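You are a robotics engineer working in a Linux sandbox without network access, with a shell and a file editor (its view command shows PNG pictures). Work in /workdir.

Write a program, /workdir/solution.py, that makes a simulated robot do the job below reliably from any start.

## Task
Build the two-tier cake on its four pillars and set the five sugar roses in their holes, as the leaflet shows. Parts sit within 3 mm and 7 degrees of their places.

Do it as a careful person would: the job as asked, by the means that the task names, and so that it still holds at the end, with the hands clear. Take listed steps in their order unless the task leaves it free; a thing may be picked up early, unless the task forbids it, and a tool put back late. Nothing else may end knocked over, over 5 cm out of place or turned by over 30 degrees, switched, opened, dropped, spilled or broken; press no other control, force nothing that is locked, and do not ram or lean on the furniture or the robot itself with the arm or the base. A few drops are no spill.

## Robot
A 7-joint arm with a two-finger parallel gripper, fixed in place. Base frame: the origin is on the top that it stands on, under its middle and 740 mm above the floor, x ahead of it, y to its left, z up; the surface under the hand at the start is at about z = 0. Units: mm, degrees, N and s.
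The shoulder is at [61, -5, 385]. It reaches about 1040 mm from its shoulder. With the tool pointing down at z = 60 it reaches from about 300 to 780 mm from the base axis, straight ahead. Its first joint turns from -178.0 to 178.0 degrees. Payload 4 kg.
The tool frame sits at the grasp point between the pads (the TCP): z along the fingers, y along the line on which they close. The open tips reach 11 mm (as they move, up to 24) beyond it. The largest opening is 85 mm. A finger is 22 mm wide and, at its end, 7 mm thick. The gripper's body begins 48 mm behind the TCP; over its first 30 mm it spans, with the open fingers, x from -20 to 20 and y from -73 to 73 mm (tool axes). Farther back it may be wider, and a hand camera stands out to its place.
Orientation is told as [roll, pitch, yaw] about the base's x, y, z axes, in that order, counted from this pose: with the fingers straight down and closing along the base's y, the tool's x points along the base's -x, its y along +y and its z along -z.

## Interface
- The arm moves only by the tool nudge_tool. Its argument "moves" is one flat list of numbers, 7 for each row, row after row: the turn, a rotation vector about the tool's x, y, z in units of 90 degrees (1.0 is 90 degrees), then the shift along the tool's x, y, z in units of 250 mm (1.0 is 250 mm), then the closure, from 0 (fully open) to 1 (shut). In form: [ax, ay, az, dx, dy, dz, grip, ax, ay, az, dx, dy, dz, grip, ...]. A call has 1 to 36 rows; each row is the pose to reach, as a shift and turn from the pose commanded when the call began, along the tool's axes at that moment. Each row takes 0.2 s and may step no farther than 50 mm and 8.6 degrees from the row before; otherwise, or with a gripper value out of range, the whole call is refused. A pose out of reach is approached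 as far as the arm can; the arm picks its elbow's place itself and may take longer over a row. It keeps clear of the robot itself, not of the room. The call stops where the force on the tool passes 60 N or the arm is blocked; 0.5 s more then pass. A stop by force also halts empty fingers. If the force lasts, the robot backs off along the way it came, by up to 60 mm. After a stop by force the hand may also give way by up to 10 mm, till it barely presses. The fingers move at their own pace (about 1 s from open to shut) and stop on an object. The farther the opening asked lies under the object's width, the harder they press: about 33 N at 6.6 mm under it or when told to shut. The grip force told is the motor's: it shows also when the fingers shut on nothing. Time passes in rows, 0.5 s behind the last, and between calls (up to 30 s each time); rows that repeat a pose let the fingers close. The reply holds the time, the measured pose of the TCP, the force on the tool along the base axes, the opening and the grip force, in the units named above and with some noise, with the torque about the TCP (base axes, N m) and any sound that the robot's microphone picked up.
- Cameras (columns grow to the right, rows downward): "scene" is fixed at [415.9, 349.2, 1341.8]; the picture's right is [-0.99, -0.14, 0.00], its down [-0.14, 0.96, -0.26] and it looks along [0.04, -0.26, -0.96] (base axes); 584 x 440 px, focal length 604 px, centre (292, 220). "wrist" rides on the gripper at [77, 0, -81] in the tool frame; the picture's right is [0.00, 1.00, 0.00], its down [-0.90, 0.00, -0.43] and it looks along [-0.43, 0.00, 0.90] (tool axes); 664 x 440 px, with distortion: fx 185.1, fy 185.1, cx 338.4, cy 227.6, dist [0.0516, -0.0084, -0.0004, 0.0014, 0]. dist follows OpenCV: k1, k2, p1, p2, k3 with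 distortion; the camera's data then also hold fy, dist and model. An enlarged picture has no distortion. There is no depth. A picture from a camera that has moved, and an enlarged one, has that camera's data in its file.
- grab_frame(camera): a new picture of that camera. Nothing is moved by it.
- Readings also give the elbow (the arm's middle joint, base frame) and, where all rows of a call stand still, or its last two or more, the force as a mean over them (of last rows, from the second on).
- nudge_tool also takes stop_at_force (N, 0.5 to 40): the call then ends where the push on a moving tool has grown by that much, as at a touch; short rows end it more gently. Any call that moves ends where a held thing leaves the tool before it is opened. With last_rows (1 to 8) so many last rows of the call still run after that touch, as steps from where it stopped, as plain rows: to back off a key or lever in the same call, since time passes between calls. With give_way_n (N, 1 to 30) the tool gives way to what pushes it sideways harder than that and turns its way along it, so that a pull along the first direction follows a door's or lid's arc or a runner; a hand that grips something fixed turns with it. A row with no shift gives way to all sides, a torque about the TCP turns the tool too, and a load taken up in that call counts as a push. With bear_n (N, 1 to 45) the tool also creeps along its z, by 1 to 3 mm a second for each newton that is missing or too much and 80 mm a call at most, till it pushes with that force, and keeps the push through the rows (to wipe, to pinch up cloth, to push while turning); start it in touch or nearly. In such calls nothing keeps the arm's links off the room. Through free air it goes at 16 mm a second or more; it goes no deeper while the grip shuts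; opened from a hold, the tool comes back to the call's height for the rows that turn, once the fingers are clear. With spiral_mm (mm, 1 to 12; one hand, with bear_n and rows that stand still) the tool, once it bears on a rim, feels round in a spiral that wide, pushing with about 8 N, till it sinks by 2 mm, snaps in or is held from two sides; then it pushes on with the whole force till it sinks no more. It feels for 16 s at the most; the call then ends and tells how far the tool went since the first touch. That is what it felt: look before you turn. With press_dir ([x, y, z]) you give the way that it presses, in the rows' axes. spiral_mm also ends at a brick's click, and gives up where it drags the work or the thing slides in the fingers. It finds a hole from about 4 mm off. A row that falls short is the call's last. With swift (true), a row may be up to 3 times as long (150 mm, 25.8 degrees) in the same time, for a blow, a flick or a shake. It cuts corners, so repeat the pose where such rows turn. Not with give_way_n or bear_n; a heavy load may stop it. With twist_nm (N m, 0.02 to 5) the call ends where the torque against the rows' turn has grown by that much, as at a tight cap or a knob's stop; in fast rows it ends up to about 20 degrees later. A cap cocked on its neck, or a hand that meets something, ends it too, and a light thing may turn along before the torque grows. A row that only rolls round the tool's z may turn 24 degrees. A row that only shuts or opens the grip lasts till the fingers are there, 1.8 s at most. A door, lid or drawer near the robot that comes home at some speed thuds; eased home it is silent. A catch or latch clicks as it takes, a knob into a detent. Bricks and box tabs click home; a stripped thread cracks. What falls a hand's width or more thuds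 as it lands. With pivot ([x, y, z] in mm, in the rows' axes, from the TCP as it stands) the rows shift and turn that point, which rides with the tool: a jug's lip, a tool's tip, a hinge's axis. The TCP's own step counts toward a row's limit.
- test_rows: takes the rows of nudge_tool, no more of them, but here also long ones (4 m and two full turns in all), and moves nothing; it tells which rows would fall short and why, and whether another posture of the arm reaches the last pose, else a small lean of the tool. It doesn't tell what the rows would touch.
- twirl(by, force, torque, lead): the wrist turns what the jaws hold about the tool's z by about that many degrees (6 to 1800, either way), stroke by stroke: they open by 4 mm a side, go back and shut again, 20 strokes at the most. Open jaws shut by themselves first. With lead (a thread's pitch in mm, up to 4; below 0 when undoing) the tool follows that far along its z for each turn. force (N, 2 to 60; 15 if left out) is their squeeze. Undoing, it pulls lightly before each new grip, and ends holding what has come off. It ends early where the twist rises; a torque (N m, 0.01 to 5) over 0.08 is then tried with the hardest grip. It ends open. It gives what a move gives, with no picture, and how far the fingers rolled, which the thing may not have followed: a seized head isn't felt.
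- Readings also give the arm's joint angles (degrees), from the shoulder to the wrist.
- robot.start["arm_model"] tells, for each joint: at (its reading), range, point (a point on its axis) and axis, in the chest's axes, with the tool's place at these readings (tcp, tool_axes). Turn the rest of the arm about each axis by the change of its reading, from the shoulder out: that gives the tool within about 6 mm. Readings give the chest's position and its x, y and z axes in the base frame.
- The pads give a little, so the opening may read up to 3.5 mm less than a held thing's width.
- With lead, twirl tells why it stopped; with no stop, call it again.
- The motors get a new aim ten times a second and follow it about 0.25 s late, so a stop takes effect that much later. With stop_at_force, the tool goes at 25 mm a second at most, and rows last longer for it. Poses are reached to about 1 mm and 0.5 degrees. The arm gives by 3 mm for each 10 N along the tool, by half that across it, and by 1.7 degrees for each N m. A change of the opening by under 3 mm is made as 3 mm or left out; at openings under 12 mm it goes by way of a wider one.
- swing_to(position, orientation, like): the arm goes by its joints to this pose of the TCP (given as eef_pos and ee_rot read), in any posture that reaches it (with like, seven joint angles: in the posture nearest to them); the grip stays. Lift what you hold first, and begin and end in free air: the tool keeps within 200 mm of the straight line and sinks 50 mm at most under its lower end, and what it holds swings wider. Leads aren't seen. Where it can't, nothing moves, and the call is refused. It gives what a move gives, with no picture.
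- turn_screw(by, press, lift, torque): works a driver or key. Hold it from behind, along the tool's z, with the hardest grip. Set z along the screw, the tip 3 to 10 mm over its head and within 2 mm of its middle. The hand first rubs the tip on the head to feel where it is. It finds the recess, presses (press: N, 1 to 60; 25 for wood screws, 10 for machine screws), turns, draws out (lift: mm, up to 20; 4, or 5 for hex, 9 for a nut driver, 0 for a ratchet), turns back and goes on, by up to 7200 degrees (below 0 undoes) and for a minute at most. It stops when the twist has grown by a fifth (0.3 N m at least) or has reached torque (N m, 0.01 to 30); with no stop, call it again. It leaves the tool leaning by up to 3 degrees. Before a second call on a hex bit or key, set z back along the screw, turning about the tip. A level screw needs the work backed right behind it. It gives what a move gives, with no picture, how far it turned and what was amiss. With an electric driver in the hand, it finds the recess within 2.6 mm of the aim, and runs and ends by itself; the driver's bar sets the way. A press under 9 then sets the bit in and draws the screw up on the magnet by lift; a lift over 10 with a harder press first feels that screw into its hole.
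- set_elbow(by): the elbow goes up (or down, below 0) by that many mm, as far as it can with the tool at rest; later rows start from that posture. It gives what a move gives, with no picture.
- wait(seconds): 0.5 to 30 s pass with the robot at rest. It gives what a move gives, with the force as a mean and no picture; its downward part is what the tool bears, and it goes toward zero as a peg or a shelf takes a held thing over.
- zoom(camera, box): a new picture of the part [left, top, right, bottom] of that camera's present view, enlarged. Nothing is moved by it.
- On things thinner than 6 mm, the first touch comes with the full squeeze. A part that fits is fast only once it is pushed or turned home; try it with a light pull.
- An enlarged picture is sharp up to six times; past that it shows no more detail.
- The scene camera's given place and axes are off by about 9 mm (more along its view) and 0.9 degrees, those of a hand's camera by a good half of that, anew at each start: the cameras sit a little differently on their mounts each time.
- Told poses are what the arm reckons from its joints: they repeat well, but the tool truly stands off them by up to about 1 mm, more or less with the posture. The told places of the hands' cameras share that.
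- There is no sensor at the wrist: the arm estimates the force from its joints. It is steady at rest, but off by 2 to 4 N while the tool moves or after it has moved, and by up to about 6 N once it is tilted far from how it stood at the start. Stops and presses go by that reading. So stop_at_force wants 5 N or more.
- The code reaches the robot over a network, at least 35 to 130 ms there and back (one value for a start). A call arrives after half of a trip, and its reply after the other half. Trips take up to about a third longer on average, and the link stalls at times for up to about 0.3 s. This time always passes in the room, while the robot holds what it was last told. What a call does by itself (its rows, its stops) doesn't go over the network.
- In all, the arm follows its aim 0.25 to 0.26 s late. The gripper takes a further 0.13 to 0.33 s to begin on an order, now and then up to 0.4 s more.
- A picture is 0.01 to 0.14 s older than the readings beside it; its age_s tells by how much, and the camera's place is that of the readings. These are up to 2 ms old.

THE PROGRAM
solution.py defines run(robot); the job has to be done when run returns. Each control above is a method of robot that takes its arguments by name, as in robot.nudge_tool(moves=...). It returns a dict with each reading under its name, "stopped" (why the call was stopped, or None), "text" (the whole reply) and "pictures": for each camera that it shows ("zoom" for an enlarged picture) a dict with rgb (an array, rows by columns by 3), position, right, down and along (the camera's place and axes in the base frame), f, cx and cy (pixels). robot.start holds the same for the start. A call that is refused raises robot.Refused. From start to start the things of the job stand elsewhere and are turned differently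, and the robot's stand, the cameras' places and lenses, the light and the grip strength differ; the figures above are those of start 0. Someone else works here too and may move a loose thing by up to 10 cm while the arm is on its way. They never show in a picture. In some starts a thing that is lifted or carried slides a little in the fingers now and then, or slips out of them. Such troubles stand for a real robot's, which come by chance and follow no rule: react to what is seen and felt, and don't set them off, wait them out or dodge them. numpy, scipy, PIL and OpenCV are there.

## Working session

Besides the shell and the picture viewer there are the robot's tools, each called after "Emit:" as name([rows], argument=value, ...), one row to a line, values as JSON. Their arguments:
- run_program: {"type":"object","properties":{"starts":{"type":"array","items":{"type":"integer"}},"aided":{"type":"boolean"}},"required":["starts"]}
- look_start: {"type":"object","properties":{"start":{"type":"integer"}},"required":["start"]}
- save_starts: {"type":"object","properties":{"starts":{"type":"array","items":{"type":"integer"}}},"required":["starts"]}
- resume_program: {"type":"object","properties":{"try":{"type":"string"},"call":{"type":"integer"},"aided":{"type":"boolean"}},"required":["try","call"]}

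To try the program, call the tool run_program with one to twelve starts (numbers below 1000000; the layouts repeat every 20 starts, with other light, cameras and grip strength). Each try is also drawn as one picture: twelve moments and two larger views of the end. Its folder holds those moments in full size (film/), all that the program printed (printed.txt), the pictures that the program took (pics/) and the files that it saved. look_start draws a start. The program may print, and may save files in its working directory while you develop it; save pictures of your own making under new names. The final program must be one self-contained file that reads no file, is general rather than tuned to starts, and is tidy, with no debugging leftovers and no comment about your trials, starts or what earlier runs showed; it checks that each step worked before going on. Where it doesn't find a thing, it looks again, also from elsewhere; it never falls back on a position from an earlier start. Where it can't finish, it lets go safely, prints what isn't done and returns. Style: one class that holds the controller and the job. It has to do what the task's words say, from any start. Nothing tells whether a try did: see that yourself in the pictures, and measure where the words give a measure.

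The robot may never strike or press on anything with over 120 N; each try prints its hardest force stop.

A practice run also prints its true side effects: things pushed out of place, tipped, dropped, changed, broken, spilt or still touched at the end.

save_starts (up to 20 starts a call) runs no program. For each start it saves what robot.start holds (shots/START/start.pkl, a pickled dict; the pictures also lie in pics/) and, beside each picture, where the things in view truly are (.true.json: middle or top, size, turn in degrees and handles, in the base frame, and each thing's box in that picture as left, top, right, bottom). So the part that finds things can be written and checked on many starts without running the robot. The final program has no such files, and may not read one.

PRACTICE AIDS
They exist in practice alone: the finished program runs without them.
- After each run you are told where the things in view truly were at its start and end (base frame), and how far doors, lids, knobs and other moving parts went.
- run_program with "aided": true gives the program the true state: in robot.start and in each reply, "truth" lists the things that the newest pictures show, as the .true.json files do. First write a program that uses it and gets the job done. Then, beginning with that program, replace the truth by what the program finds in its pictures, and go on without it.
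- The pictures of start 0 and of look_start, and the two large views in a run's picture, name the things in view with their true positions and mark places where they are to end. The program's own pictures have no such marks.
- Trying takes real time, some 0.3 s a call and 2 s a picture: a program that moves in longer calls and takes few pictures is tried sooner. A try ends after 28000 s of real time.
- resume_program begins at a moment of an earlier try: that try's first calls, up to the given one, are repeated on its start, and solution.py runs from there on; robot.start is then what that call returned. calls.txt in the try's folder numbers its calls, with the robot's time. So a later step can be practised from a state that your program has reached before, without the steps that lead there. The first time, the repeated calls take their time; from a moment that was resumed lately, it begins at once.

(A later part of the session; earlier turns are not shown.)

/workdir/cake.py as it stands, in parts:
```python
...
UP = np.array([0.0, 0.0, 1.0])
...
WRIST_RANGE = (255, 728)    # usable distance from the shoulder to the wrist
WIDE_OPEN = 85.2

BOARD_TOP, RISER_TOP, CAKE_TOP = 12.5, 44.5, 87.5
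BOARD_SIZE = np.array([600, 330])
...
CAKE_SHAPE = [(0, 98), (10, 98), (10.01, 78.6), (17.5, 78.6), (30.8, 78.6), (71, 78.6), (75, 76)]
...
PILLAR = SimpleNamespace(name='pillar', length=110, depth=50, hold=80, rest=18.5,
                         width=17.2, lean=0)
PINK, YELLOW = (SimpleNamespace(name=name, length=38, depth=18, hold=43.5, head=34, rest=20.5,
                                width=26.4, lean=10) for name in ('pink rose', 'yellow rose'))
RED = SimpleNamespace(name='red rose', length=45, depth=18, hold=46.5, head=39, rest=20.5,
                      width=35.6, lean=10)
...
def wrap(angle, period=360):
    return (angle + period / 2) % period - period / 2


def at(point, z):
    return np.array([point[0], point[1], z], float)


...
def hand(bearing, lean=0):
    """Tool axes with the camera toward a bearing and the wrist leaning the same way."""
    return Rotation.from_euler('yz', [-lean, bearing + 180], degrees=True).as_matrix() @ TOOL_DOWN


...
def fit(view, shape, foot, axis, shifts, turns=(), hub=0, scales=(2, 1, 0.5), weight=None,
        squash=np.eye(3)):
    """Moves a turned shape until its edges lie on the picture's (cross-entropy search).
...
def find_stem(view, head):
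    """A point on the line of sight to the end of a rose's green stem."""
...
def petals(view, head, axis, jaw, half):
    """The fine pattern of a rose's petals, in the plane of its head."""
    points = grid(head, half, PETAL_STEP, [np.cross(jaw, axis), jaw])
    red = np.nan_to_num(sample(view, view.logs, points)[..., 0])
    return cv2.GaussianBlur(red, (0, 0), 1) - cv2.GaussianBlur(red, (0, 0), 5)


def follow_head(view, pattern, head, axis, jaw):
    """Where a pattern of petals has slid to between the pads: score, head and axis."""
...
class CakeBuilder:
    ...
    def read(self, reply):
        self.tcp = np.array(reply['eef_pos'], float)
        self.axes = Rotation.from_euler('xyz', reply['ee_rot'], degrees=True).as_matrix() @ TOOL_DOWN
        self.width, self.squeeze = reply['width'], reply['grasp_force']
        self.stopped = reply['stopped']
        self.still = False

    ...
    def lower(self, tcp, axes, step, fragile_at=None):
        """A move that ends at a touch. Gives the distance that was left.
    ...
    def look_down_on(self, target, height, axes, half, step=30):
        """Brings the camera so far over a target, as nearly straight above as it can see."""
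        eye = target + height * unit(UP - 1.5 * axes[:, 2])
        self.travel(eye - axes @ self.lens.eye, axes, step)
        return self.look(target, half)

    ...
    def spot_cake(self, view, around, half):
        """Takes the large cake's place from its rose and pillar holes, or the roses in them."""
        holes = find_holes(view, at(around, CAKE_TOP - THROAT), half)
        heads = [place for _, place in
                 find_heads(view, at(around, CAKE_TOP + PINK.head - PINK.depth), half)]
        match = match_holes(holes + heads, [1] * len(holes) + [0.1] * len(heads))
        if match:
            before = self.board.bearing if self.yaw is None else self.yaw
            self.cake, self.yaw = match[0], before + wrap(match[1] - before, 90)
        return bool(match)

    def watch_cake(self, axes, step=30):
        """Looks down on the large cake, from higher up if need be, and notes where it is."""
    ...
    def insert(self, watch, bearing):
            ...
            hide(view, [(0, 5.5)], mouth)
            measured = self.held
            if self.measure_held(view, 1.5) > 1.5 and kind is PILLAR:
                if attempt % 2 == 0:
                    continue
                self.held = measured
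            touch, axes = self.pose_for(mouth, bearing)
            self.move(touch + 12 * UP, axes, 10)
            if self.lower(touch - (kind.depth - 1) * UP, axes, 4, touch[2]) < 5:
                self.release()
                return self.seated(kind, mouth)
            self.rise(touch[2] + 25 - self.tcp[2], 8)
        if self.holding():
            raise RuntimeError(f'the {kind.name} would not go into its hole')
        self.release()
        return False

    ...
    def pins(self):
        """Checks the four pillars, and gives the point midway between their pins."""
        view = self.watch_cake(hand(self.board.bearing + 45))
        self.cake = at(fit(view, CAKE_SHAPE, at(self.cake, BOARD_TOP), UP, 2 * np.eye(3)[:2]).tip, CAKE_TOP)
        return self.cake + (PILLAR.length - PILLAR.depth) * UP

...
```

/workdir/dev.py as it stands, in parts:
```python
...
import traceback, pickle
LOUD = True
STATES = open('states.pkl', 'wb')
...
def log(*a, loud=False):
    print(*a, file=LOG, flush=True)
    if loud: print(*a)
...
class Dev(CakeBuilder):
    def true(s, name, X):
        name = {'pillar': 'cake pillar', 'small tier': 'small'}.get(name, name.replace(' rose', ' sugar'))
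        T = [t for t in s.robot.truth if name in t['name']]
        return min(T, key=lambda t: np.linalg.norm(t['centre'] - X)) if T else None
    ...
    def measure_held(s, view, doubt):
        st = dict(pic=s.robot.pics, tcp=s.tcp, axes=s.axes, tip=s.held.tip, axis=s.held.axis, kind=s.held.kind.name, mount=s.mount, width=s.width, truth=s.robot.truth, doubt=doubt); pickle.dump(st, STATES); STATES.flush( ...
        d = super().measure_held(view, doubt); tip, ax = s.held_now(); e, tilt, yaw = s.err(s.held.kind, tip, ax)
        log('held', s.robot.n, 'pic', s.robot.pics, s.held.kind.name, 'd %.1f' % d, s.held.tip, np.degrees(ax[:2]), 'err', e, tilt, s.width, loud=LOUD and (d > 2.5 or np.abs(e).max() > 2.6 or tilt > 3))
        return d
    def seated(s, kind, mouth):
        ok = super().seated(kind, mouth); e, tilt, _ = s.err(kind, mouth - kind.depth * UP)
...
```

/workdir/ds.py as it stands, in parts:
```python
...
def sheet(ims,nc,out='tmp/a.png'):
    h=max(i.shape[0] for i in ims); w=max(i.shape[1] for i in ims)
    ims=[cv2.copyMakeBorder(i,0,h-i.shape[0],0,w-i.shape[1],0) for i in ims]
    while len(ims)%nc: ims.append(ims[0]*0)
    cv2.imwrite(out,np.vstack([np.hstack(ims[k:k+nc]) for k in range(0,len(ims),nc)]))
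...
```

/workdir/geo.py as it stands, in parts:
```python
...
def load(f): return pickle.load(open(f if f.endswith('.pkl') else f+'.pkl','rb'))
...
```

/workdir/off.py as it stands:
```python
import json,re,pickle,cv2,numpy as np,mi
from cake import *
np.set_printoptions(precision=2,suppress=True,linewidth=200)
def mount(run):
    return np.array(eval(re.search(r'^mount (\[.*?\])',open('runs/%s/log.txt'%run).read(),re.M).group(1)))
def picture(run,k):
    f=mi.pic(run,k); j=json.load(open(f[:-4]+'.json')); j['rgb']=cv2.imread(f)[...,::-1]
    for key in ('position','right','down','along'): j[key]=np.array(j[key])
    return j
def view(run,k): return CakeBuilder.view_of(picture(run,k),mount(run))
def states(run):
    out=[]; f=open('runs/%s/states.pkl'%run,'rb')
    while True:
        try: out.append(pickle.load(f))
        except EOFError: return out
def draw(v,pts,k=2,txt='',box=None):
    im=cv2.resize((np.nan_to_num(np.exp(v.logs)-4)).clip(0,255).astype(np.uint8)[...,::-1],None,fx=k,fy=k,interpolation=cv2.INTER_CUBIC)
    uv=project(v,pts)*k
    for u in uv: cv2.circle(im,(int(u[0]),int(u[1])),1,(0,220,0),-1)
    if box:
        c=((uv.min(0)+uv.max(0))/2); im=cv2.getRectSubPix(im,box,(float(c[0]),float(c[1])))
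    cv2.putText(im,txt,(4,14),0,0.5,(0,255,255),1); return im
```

Emit:
run_program(starts=[53,44,48], aided=true)

```text
start 53: the program ran to its end; ended at 367 s after 269 calls; force stops 0; side effects: none; picture: runs/044_start53/film.png
truly, at the start (base frame, mm): large iced cake middle [420.0, 47.0, 50.0], turned -87.0 degrees; cake pillar middle [600.0, 43.0, 73.0], turned 180.0 degrees; cake pillar middle [601.0, -6.0, 73.0], turned 180.0 degrees; cake pillar middle [600.0, -58.0, 73.0], turned 180.0 degrees; cake pillar middle [599.0, -107.0, 73.0], turned 180.0 degrees; pink sugar rose middle [690.0, 108.0, 39.0], turned 180.0 degrees; pink sugar rose middle [689.0, -57.0, 39.0], turned 180.0 degrees; yellow sugar rose middle [690.0, 53.0, 39.0], turned 180.0 degrees; yellow sugar rose middle [689.0, -112.0, 39.0], turned 180.0 degrees; small iced cake middle [234.0, 0.0, 74.0], turned 180.0 degrees; red sugar rose middle [689.0, -2.0, 42.0], turned 180.0 degrees; tiered cake leaflet middle [618.0, -313.0, 133.0], turned -175.0 degrees; pillar holder middle [599.0, -32.0, 29.0], turned 180.0 degrees; wooden pastry board middle [439.0, -1.0, 6.0], turned 180.0 degrees
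truly, at the end (base frame, mm): large iced cake middle [420.0, 47.0, 50.0], turned -87.0 degrees; cake pillar middle [599.0, 42.0, 73.0], turned -180.0 degrees; cake pillar middle [600.0, -6.0, 73.0], turned 180.0 degrees; cake pillar middle [600.0, -58.0, 73.0], turned -180.0 degrees; cake pillar middle [599.0, -107.0, 73.0], turned -180.0 degrees; pink sugar rose middle [689.0, 107.0, 39.0], turned 179.0 degrees; pink sugar rose middle [689.0, -57.0, 39.0], turned 180.0 degrees; yellow sugar rose middle [689.0, 53.0, 39.0], turned 169.0 degrees; small iced cake middle [234.0, 0.0, 74.0], turned 180.0 degrees; red sugar rose middle [690.0, -2.0, 42.0], turned -172.0 degrees; pillar holder middle [599.0, -32.0, 29.0], turned -180.0 degrees; rose holder middle [689.0, -2.0, 25.0], turned 180.0 degrees; wooden pastry board middle [439.0, -1.0, 6.0], turned 180.0 degrees; tiered cake leaflet middle [618.0, -313.0, 133.0], turned -175.0 degrees; beech riser middle [234.0, 0.0, 28.0], turned 180.0 degrees
pink rose [0 0 0] err [-1.7  0.3 -0.3] -1.0 score 0.77
pink rose [5.  5.1 0. ] err [-2.4 -1.   2.3] -1.0 score 0.70
pink rose [-5.3 -1.3  5.8] err [-2.3 -0.6 -0.6] -1.5 score 0.66
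pink rose [-1.3  3.6  8.4] err [-6.  -0.8  6.2] -5.3 score 0.61
yellow rose [0 0 0] err [-0.7 -0.5 -0.3] 0.0 score 0.73
yellow rose [5.9 2.2 0. ] err [-0.9 -0.5  0.1] -0.9 score 0.84
yellow rose [-5.4  3.4  5.6] err [-1.5 -0.3  1.3] -5.4 score 0.59
yellow rose [-1.1  0.5 -8.9] err [ 1.2  0.6 -5.5] -0.9 score 0.55
red rose [0 0 0] err [-1.3  0.7 -0.8] -1.0 score 0.83
red rose [-5.9 -0.3  0. ] err [-1.8  0.3  0.6] 1.2 score 0.78
red rose [-0.4  3.4 -3.9] err [-0.4 -0.4 -0.2] 1.9 score 0.59
red rose [1.6 1.7 7.1] err [-2.  -0.5  2.1] 3.9 score 0.66
pillar [0 0 0] err [ 1.  -0.9 -2.6] 0.8 score 0.60
pillar [ 5.  -2.8  0. ] err [ 0.2  0.1 -1.3] 1.3 score 0.52
pillar [-5.3 -1.  -3.8] err [ 0.1 -0.  -1.3] 1.6 score 0.50
pillar [-0.2  6.9  5.3] err [ 0.5 -0.1 -2. ] -0.0 score 0.50

start 44: the program ran to its end; ended at 369 s after 269 calls; force stops 0; side effects: none; picture: runs/044_start44/film.png
truly, at the start (base frame, mm): large iced cake middle [510.0, 16.0, 50.0], turned 180.0 degrees; cake pillar middle [656.0, 2.0, 73.0], turned 176.0 degrees; cake pillar middle [654.0, -48.0, 73.0], turned 176.0 degrees; cake pillar middle [649.0, -99.0, 73.0], turned 176.0 degrees; cake pillar middle [645.0, -148.0, 73.0], turned 176.0 degrees; pink sugar rose middle [750.0, 60.0, 39.0], turned 176.0 degrees; pink sugar rose middle [738.0, -105.0, 39.0], turned 176.0 degrees; yellow sugar rose middle [746.0, 5.0, 39.0], turned 176.0 degrees; yellow sugar rose middle [735.0, -160.0, 39.0], turned 176.0 degrees; small iced cake middle [289.0, -17.0, 74.0], turned 176.0 degrees; red sugar rose middle [742.0, -50.0, 42.0], turned 176.0 degrees; wooden pastry board middle [493.0, -32.0, 6.0], turned 176.0 degrees; pillar holder middle [650.0, -73.0, 29.0], turned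 176.0 degrees; beech riser middle [289.0, -17.0, 28.0], turned 176.0 degrees; rose holder middle [742.0, -50.0, 25.0], turned 176.0 degrees
truly, at the end (base frame, mm): large iced cake middle [510.0, 16.0, 50.0], turned 180.0 degrees; cake pillar middle [656.0, 3.0, 73.0], turned 176.0 degrees; cake pillar middle [652.0, -48.0, 73.0], turned 176.0 degrees; cake pillar middle [650.0, -100.0, 73.0], turned 176.0 degrees; cake pillar middle [645.0, -148.0, 73.0], turned 176.0 degrees; pink sugar rose middle [752.0, 59.0, 39.0], turned 175.0 degrees; pink sugar rose middle [739.0, -105.0, 39.0], turned 175.0 degrees; yellow sugar rose middle [748.0, 4.0, 39.0], turned 175.0 degrees; yellow sugar rose middle [735.0, -160.0, 39.0], turned 175.0 degrees; small iced cake middle [289.0, -17.0, 74.0], turned 176.0 degrees; red sugar rose middle [744.0, -51.0, 42.0], turned 176.0 degrees; pillar holder middle [651.0, -73.0, 29.0], turned 176.0 degrees; rose holder middle [744.0, -50.0, 25.0], turned 176.0 degrees; wooden pastry board middle [493.0, -32.0, 6.0], turned 176.0 degrees; tiered cake leaflet middle [550.0, -332.0, 133.0], turned 180.0 degrees; beech riser middle [289.0, -17.0, 28.0], turned 176.0 degrees
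pink rose [0 0 0] err [-0.3 -0.3 -1.5] -2.0 score 0.76
pink rose [-2.2  2.   0. ] err [-0.7  0.8 -0.4] -0.1 score 0.76
pink rose [-1.  -1.8 -2.5] err [-1.4  0.  -0.5] -0.5 score 0.68
pink rose [-2.6 -1.7 -7.5] err [-1.2  1.9 -1.1] 1.3 score 0.58
yellow rose [0 0 0] err [-1.6  0.3  0.3] -0.5 score 0.75
yellow rose [-5.7  1.9  0. ] err [-0.5 -0.  -2. ] -1.9 score 0.66
yellow rose [5.  3.  3.5] err [-3.3  0.1  2. ] -1.2 score 0.64
yellow rose [-1.9  2.5  2.7] err [-1.5  0.4  0.1] -1.6 score 0.88
red rose [0 0 0] err [-1.2  0.4 -0.3] -0.1 score 0.69
red rose [-4.9  0.6  0. ] err [-0.8  0.4 -0.8] -1.1 score 0.78
red rose [-4.4  5.6  4. ] err [-1.   0.6 -0.7] -1.1 score 0.83
red rose [-5.3 -0.2  6.8] err [-0.5 -0.9 -0.9] -0.9 score 0.58
pillar [0 0 0] err [-0.4  0.2 -0.6] -0.9 score 0.46
pillar [ 0.4 -3.4  0. ] err [-0.5 -0.1 -0.7] 2.3 score 0.45
pillar [0.7 0.5 2.6] err [-1.1  0.5 -0.8] 2.2 score 0.43
pillar [ 0.4  1.4 -4.8] err [-1.1  1.1 -0.2] 2.0 score 0.52

start 48: the program ran to its end; ended at 382 s after 269 calls; force stops 0; side effects: none; picture: runs/044_start48/film.png
truly, at the start (base frame, mm): large iced cake middle [446.0, 27.0, 50.0], turned 180.0 degrees; cake pillar middle [607.0, 101.0, 73.0], turned 180.0 degrees; cake pillar middle [608.0, 52.0, 73.0], turned 180.0 degrees; cake pillar middle [607.0, 0.0, 73.0], turned 180.0 degrees; cake pillar middle [606.0, -49.0, 73.0], turned 180.0 degrees; pink sugar rose middle [697.0, 165.0, 39.0], turned 180.0 degrees; pink sugar rose middle [696.0, 0.0, 39.0], turned 180.0 degrees; yellow sugar rose middle [697.0, 110.0, 39.0], turned 180.0 degrees; yellow sugar rose middle [696.0, -55.0, 39.0], turned 180.0 degrees; small iced cake middle [241.0, 58.0, 74.0], turned 180.0 degrees; red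 sugar rose middle [696.0, 55.0, 42.0], turned 180.0 degrees; wooden pastry board middle [446.0, 57.0, 6.0], turned 180.0 degrees; beech riser middle [241.0, 58.0, 28.0], turned 180.0 degrees
truly, at the end (base frame, mm): large iced cake middle [446.0, 27.0, 50.0], turned 180.0 degrees; cake pillar middle [609.0, 99.0, 73.0], turned -177.0 degrees; cake pillar middle [608.0, 52.0, 73.0], turned 180.0 degrees; cake pillar middle [606.0, 1.0, 73.0], turned 180.0 degrees; cake pillar middle [606.0, -49.0, 73.0], turned 180.0 degrees; pink sugar rose middle [701.0, 165.0, 39.0], turned 179.0 degrees; pink sugar rose middle [697.0, 0.0, 39.0], turned 179.0 degrees; yellow sugar rose middle [699.0, 110.0, 39.0], turned 177.0 degrees; yellow sugar rose middle [696.0, -55.0, 39.0], turned 179.0 degrees; small iced cake middle [241.0, 58.0, 74.0], turned 180.0 degrees; red sugar rose middle [699.0, 56.0, 42.0], turned 170.0 degrees; pillar holder middle [606.0, 26.0, 29.0], turned 180.0 degrees; rose holder middle [699.0, 55.0, 25.0], turned 179.0 degrees; wooden pastry board middle [446.0, 57.0, 6.0], turned 180.0 degrees; beech riser middle [241.0, 58.0, 28.0], turned 180.0 degrees; tiered cake leaflet middle [386.0, -235.0, 133.0], turned 177.0 degrees
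pink rose [0 0 0] err [-1.8  0.7  0.5] -1.0 score 0.68
pink rose [5.9 3.7 0. ] err [-2.1  0.2  0.3] -2.1 score 0.71
pink rose [4.9 3.  6.2] err [-5.7  0.   3.8] -5.2 score 0.64
pink rose [ 1.2 -0.7  2. ] err [-2.9  1.   0.6] 0.0 score 0.86
yellow rose [0 0 0] err [-2.5 -0.2  1.8] -0.0 score 0.79
yellow rose [-5.7  5.9  0. ] err [-2.7 -1.4  0.9] -0.1 score 0.73
yellow rose [-1.8  2.6  6. ] err [-2.2  0.   2.5] -4.0 score 0.61
yellow rose [-1.5 -2.2  3.7] err [-3.4  3.9  2. ] -13.0 score 0.51
red rose [0 0 0] err [-1.7 -0.3 -0.3] -1.0 score 0.72
red rose [-3.8 -2.1  0. ] err [ 0.5  0.5 -1.4] -1.1 score 0.56
red rose [-0.5 -0.2 -3.3] err [ 0.4  1.2 -1.1] -0.7 score 0.60
red rose [-4.8  2.8 -0. ] err [ 1.7  0.6 -2.1] -2.0 score 0.54
pillar [0 0 0] err [-0.8  0.9 -0.5] -0.8 score 0.43
pillar [4.2 1.4 0. ] err [ 1.6  0.4 -1.2] -1.9 score 0.46
pillar [ 1.9  7.9 -5.4] err [ 1.  -0.4 -1.5] -2.2 score 0.59
pillar [ 1.8  3.7 -0.3] err [ 1.5 -0.3 -1.1] -2.4 score 0.61
```

```bash
cd /workdir && cat > e2.py <<'E'
from off import *
import cake,time
K={k.name:k for k in (PINK,YELLOW,RED,PILLAR)}
rows=[]
for run in '044_start53 044_start44 044_start48'.split():
    for d in pickle.load(open('runs/%s/exp.pkl'%run,'rb')):
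        kind=K[d['kind']]
        if kind is PILLAR: continue
        r=d['ref']; v0=view(run,r['pic']); ax=r['axes']@r['axis']
        pat=petals(v0,r['tcp']+r['axes']@r['tip']+kind.head*ax,ax,r['axes'][:,1],10)
        v=view(run,d['pic']); tip=d['tcp']+d['axes']@d['tip']; axis=d['axes']@d['axis']; jaw=d['axes'][:,1]
        t0=time.time(); sc,head,lean=follow_head(v,pat,tip+kind.head*axis,axis,jaw); t0=time.time()-t0
        tip1=head-kind.head*lean; stem=find_stem(v,head); ray=stem-v.eye; tip2=v.eye+ray*((tip1-v.eye)@lean)/(ray@lean)
        t=min([t for t in d['truth'] if kind.name.split()[0] in t['name']],key=lambda t:np.linalg.norm(t['centre']-tip))
        F=np.array([np.cross(jaw,axis),jaw,axis])
        e1=F@(tip1+lean*kind.length/2-t['centre']); e2=F@(tip2+lean*kind.length/2-t['centre'])
        ta=d['axes']@d['true_axis']; ea=F@(d['tcp']+d['axes']@d['true_tip']+ta*kind.length/2-t['centre'])
        print(run[-2:],d['pic'],kind.name[:4],'%.2f'%sc,'head',e1.round(1),'stem',e2.round(1),'assumed',ea.round(1),'tilt est %.1f'%np.degrees(np.arccos(lean[2])),'true',t['tilt'],'%.1fs'%t0)
E
python3 e2.py
```

```text
53 11 pink 0.77 head [-1.   0.8  0.6] stem [1.7 0.4 0.6] assumed [-0.2  0.   0. ] tilt est 0.9 true 0 0.6s
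53 12 pink 0.70 head [-1.1 -0.1 -1.2] stem [ 1.5 -0.3 -1.3] assumed [-1.6  0.7  0.6] tilt est 0.9 true 0 0.6s
53 13 pink 0.66 head [-2.5 -0.5  1.3] stem [ 1.1 -1.5  1.6] assumed [-1.6 -0.8  0.5] tilt est 1.7 true 1 0.6s
53 14 pink 0.61 head [ 1.4 -0.3 -5.3] stem [ 6.6 -0.7 -5. ] assumed [-2.2  0.1 -0.1] tilt est 5.2 true 0 0.6s
53 17 yell 0.73 head [-1.4 -0.4  0.9] stem [ 0.3 -0.6  0.9] assumed [-0.4 -0.1  0.5] tilt est 0.5 true 1 0.6s
53 18 yell 0.84 head [-0.5 -0.1  0.8] stem [ 1.6 -0.6  0.7] assumed [ 0.4 -0.   0.7] tilt est 0.7 true 0 0.6s
53 19 yell 0.59 head [-2.5 -0.8 -0.3] stem [ 3.  -1.3 -0.3] assumed [-0.5 -1.   0.6] tilt est 5.2 true 0 0.6s
53 20 yell 0.55 head [-4.8  1.3  5.8] stem [-1.1  0.7  5.1] assumed [ 0.8  0.  -0. ] tilt est 1.1 true 0 0.6s
53 23 red  0.83 head [-0.9  0.   1.7] stem [1.6 0.1 1.7] assumed [ 0.  -0.6  0.7] tilt est 1.3 true 0 0.6s
53 24 red  0.78 head [ 0.4 -0.5  0.1] stem [ 0.8 -0.4  0.1] assumed [-0.6 -0.6  0.4] tilt est 1.0 true 0 0.6s
53 25 red  0.59 head [-0.1 -0.9  0.7] stem [-0.3 -1.1  0.7] assumed [ 0.1 -0.6  0.4] tilt est 1.8 true 0 0.6s
53 26 red  0.66 head [ 1.4 -0.4 -0.8] stem [ 0.3 -0.4 -1. ] assumed [-0.6  0.1  0.9] tilt est 3.6 true 0 0.6s
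44 11 pink 0.76 head [-4.7 -0.4  2.6] stem [-1.2 -0.2  2.4] assumed [-1.9  0.1  0.9] tilt est 2.2 true 0 0.6s
44 12 pink 0.76 head [-3.  -1.1  1.7] stem [-1.1 -0.8  1.7] assumed [-1.7 -1.5  1.2] tilt est 0.2 true 0 0.6s
44 13 pink 0.68 head [-3.4 -0.4  2. ] stem [-0.5 -0.3  1.8] assumed [-1.9 -0.4  1.1] tilt est 0.7 true 0 0.6s
44 14 pink 0.58 head [-3.4 -1.   2.6] stem [-2.   0.2  2.4] assumed [-2.6 -1.6  1.1] tilt est 1.6 true 1 0.6s
44 17 yell 0.75 head [-2.6 -0.4  1.5] stem [-0.4 -0.3  1.5] assumed [-2.2 -0.5  1.5] tilt est 0.9 true 1 0.6s
44 18 yell 0.66 head [-5.4 -0.4  3. ] stem [-1.8  0.3  2.9] assumed [-2.6  0.3  0.9] tilt est 1.8 true 0 0.6s
44 19 yell 0.64 head [-1.3 -0.9 -0.8] stem [ 1.1 -0.7 -0.7] assumed [-2.8 -0.8  0.7] tilt est 1.1 true 1 0.6s
44 20 yell 0.88 head [-3.1 -0.7  1.2] stem [-0.4 -0.   1.2] assumed [-2.5 -0.5  1.1] tilt est 1.4 true 0 0.6s
44 23 red  0.69 head [-2.6 -0.7  0.9] stem [-1.1 -0.5  0.9] assumed [-2.2 -1.   0.4] tilt est 0.2 true 1 0.6s
44 24 red  0.78 head [-2.9 -1.5  1.7] stem [-0.3 -0.9  1.7] assumed [-1.4 -1.2  0.7] tilt est 1.1 true 0 0.6s
44 25 red  0.83 head [-4.  -0.6  1.2] stem [-1.  -0.1  1.3] assumed [-2.3 -0.6  0.4] tilt est 1.0 true 0 0.6s
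44 26 red  0.58 head [-3.2 -1.6  1.2] stem [-0.4 -1.1  1.5] assumed [-1.2 -0.2  0.5] tilt est 0.9 true 0 0.6s
48 11 pink 0.68 head [-3.3  0.7  0.2] stem [0.1 0.6 0.1] assumed [-2.1 -0.   0.3] tilt est 0.9 true 0 0.6s
48 12 pink 0.71 head [-3.6  0.9  0.5] stem [0.4 0.9 0.4] assumed [-2.4  0.6  0.3] tilt est 1.9 true 0 0.6s
48 13 pink 0.64 head [-0.3 -0.  -2.7] stem [ 5.7  0.  -2.6] assumed [-2.3 -0.1  0.1] tilt est 5.5 true 0 0.6s
48 14 pink 0.86 head [-0.7  0.3  0.7] stem [1.6 0.4 0.8] assumed [-1.4 -0.6  0.9] tilt est 0.3 true 0 0.6s
48 17 yell 0.79 head [-1.2 -0.6 -1.2] stem [ 1.5 -0.2 -1.2] assumed [-1.3 -0.   0.1] tilt est 0.2 true 0 0.6s
48 18 yell 0.73 head [-1.2 -0.1  0.3] stem [ 2.  -1.4  0.3] assumed [-0.8  0.   0.7] tilt est 0.3 true 3 0.6s
48 19 yell 0.61 head [-2.6  0.5 -1.6] stem [ 3.7  0.4 -1.4] assumed [-0.3  0.3  0.6] tilt est 4.3 true 1 0.6s
48 20 yell 0.51 head [-6.6 -1.6  0.9] stem [ 7.   1.5 -1.2] assumed [-1.  -2.2  0.3] tilt est 13.1 true 4 0.6s
48 23 red  0.72 head [-1.7 -0.3  1. ] stem [ 1.5 -0.2  1. ] assumed [-0.5  0.1  0.4] tilt est 1.2 true 1 0.6s
48 24 red  0.56 head [-4.2  0.6  1.5] stem [-1.1  1.2  1.4] assumed [-0.8  0.7  0.2] tilt est 1.1 true 0 0.6s
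48 25 red  0.60 head [-2.9  0.1  1.3] stem [-0.1  0.9  1.1] assumed [ 0.2 -0.3  0.1] tilt est 0.9 true 0 0.6s
48 26 red  0.54 head [-4.3 -0.2  1.9] stem [-0.4  0.5  1.8] assumed [ 0.9 -0.2 -0. ] tilt est 2.0 true 0 0.6s
```

```bash
cd /workdir && python3 - <<'E'
from off import *
from ds import sheet
ims=[]
for run,k in (('044_start44',11),('044_start48',17),('044_start53',23),('044_start53',14)):
    im=cv2.imread(mi.pic(run,k)); im=im[40:400,170:490]; im=cv2.resize(im,None,fx=1.6,fy=1.6,interpolation=cv2.INTER_CUBIC); ims.append((255*(im/255.)**0.7).astype(np.uint8))
sheet(ims,2)
E
```

```text
(no output)
```

View /workdir/tmp/a.png

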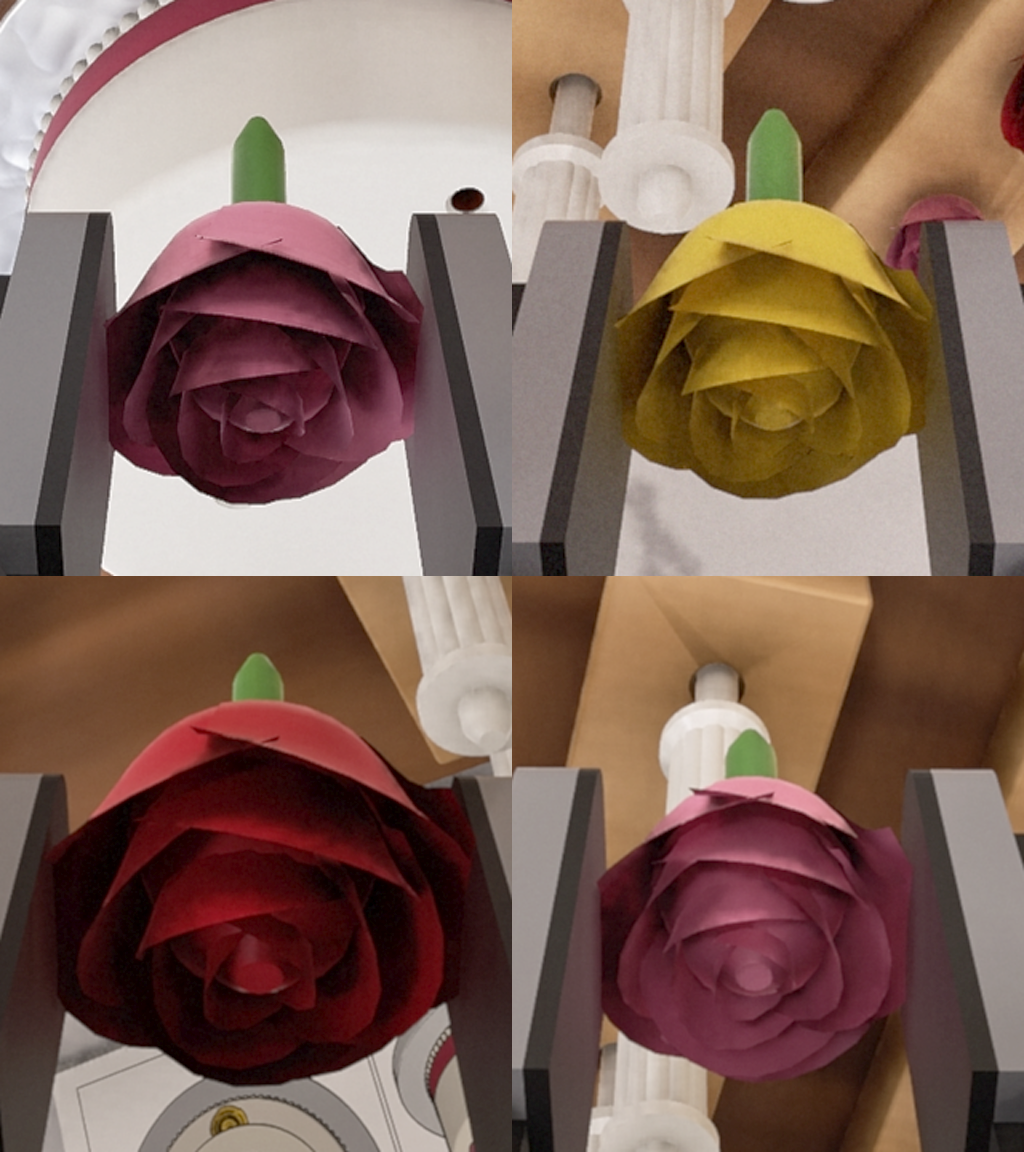

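```bash
cd /workdir && sed -n '/^next 151/,/^held 165/p' runs/043_start53/log.txt | cut -c1-130; python3 - <<'E'
s=open('cake.py').read()
def rep(a,b,n=1):
    global s
    assert s.count(a)==n,(a,s.count(a))
    s=s.replace(a,b)
rep('''        view = self.watch_cake(hand(self.board.bearing + 45))
        self.cake = at(fit(view, CAKE_SHAPE, at(self.cake, BOARD_TOP), UP, 2 * np.eye(3)[:2]).tip, CAKE_TOP)
''','''        axes = hand(self.board.bearing + 45)
        self.watch_cake(axes)
        view = self.look_down_on(self.cake, 185, axes, 90)
        self.cake = at(fit(view, CAKE_SHAPE, at(self.cake, BOARD_TOP), UP, 2 * np.eye(3)[:2]).tip, CAKE_TOP)
''')
rep('''            before = self.board.bearing if self.yaw is None else self.yaw
            self.cake, self.yaw = match[0], before + wrap(match[1] - before, 90)
''','''            before = self.board.bearing if self.yaw is None else self.yaw
            self.cake, turned = match[0], wrap(match[1] - before, 90)
            if len(holes) > 4 or abs(turned) > 1.5:
                self.yaw = before + turned
''')
rep('''            if self.lower(touch - (kind.depth - 1) * UP, axes, 4, touch[2]) < 5:
''','''            home = touch - (kind.depth - 1) * UP
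            if self.lower(at(home, max(home[2], mouth[2] + FINGER_REACH)), axes, 4, touch[2]) < 3:
''')
rep('''WIDE_OPEN = 85.2
''','''WIDE_OPEN = 85.2
FINGER_REACH = 25           # from the TCP to the ends of the fingers, when they hold a part
''')
open('cake.py','w').write(s)
d=open('dev.py').read()
d=d.replace('''        return d
    def seated''','''        t = s.true(s.held.kind.name, tip + ax * s.held.kind.length / 2)
        if t:
            rel = (np.array(t['centre']) - s.tcp) @ s.axes - s.nominal
            if np.abs(rel - s.rel).max() > 2.8 or tilt > 2.5: log('SLID', s.robot.n, s.held.kind.name, rel, 'tilt', tilt, 'est err', e, loud=True); s.rel = rel
        return d
    def note_held(s, kind, tip, axis):
        if not s.held: s.nominal = (tip + axis * kind.length / 2 - s.tcp) @ s.axes; s.rel = np.zeros(3)
        super().note_held(kind, tip, axis)
    def seated''')
d=d.replace('LOUD = True','LOUD = False')
open('dev.py','w').write(d)
E
cat cake.py dev.py > solution.py
```

```text
next 151 pink rose [688.4 -57.1  20.5] {'pink rose': 0, 'yellow rose': 2, 'red rose': 1, 'pillar': 0}
    152 nudge_tool 207.1 [357.6, 44.0, 190.2] 46.2 0.0 [-0.1, 0.4, 0.9] 
    153 nudge_tool 210.3 [689.1, -56.3, 189.1] 46.2 0.0 [-0.8, -0.3, -0.3] 
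    154 nudge_tool 211.8 [688.2, -56.9, 92.0] 46.2 0.2 [-0.9, 0.8, -0.5] 
    157 nudge_tool 213.9 [689.4, -55.6, 92.4] 46.2 0.0 [-0.6, 0.4, 0.0] 
    158 nudge_tool 215.6 [688.8, -56.0, 63.9] 46.2 0.1 [-0.4, -0.2, 0.2] 
lower 158 left 0.4 [688.8 -56.   63.9]
    159 nudge_tool 217.0 [688.9, -56.1, 64.0] 26.5 22.9 [-0.4, -0.1, 0.6] 
    160 nudge_tool 218.4 [688.2, -56.2, 103.7] 26.5 22.7 [-0.6, 0.8, -1.3] 
fetch 160 pink rose True 26.5
    161 nudge_tool 220.2 [688.4, -56.4, 209.2] 26.5 23.4 [-0.2, -0.1, 0.5] 
    162 nudge_tool 223.4 [359.6, 39.7, 268.5] 25.2 22.7 [-1.3, -0.5, 0.2] 
held 165 pic 36 pink rose d 5.6 [ 2.   0.9 43.8] [-0.2 -0. ] err [-5.5 -0.9 -4.7] 0 25.2
```

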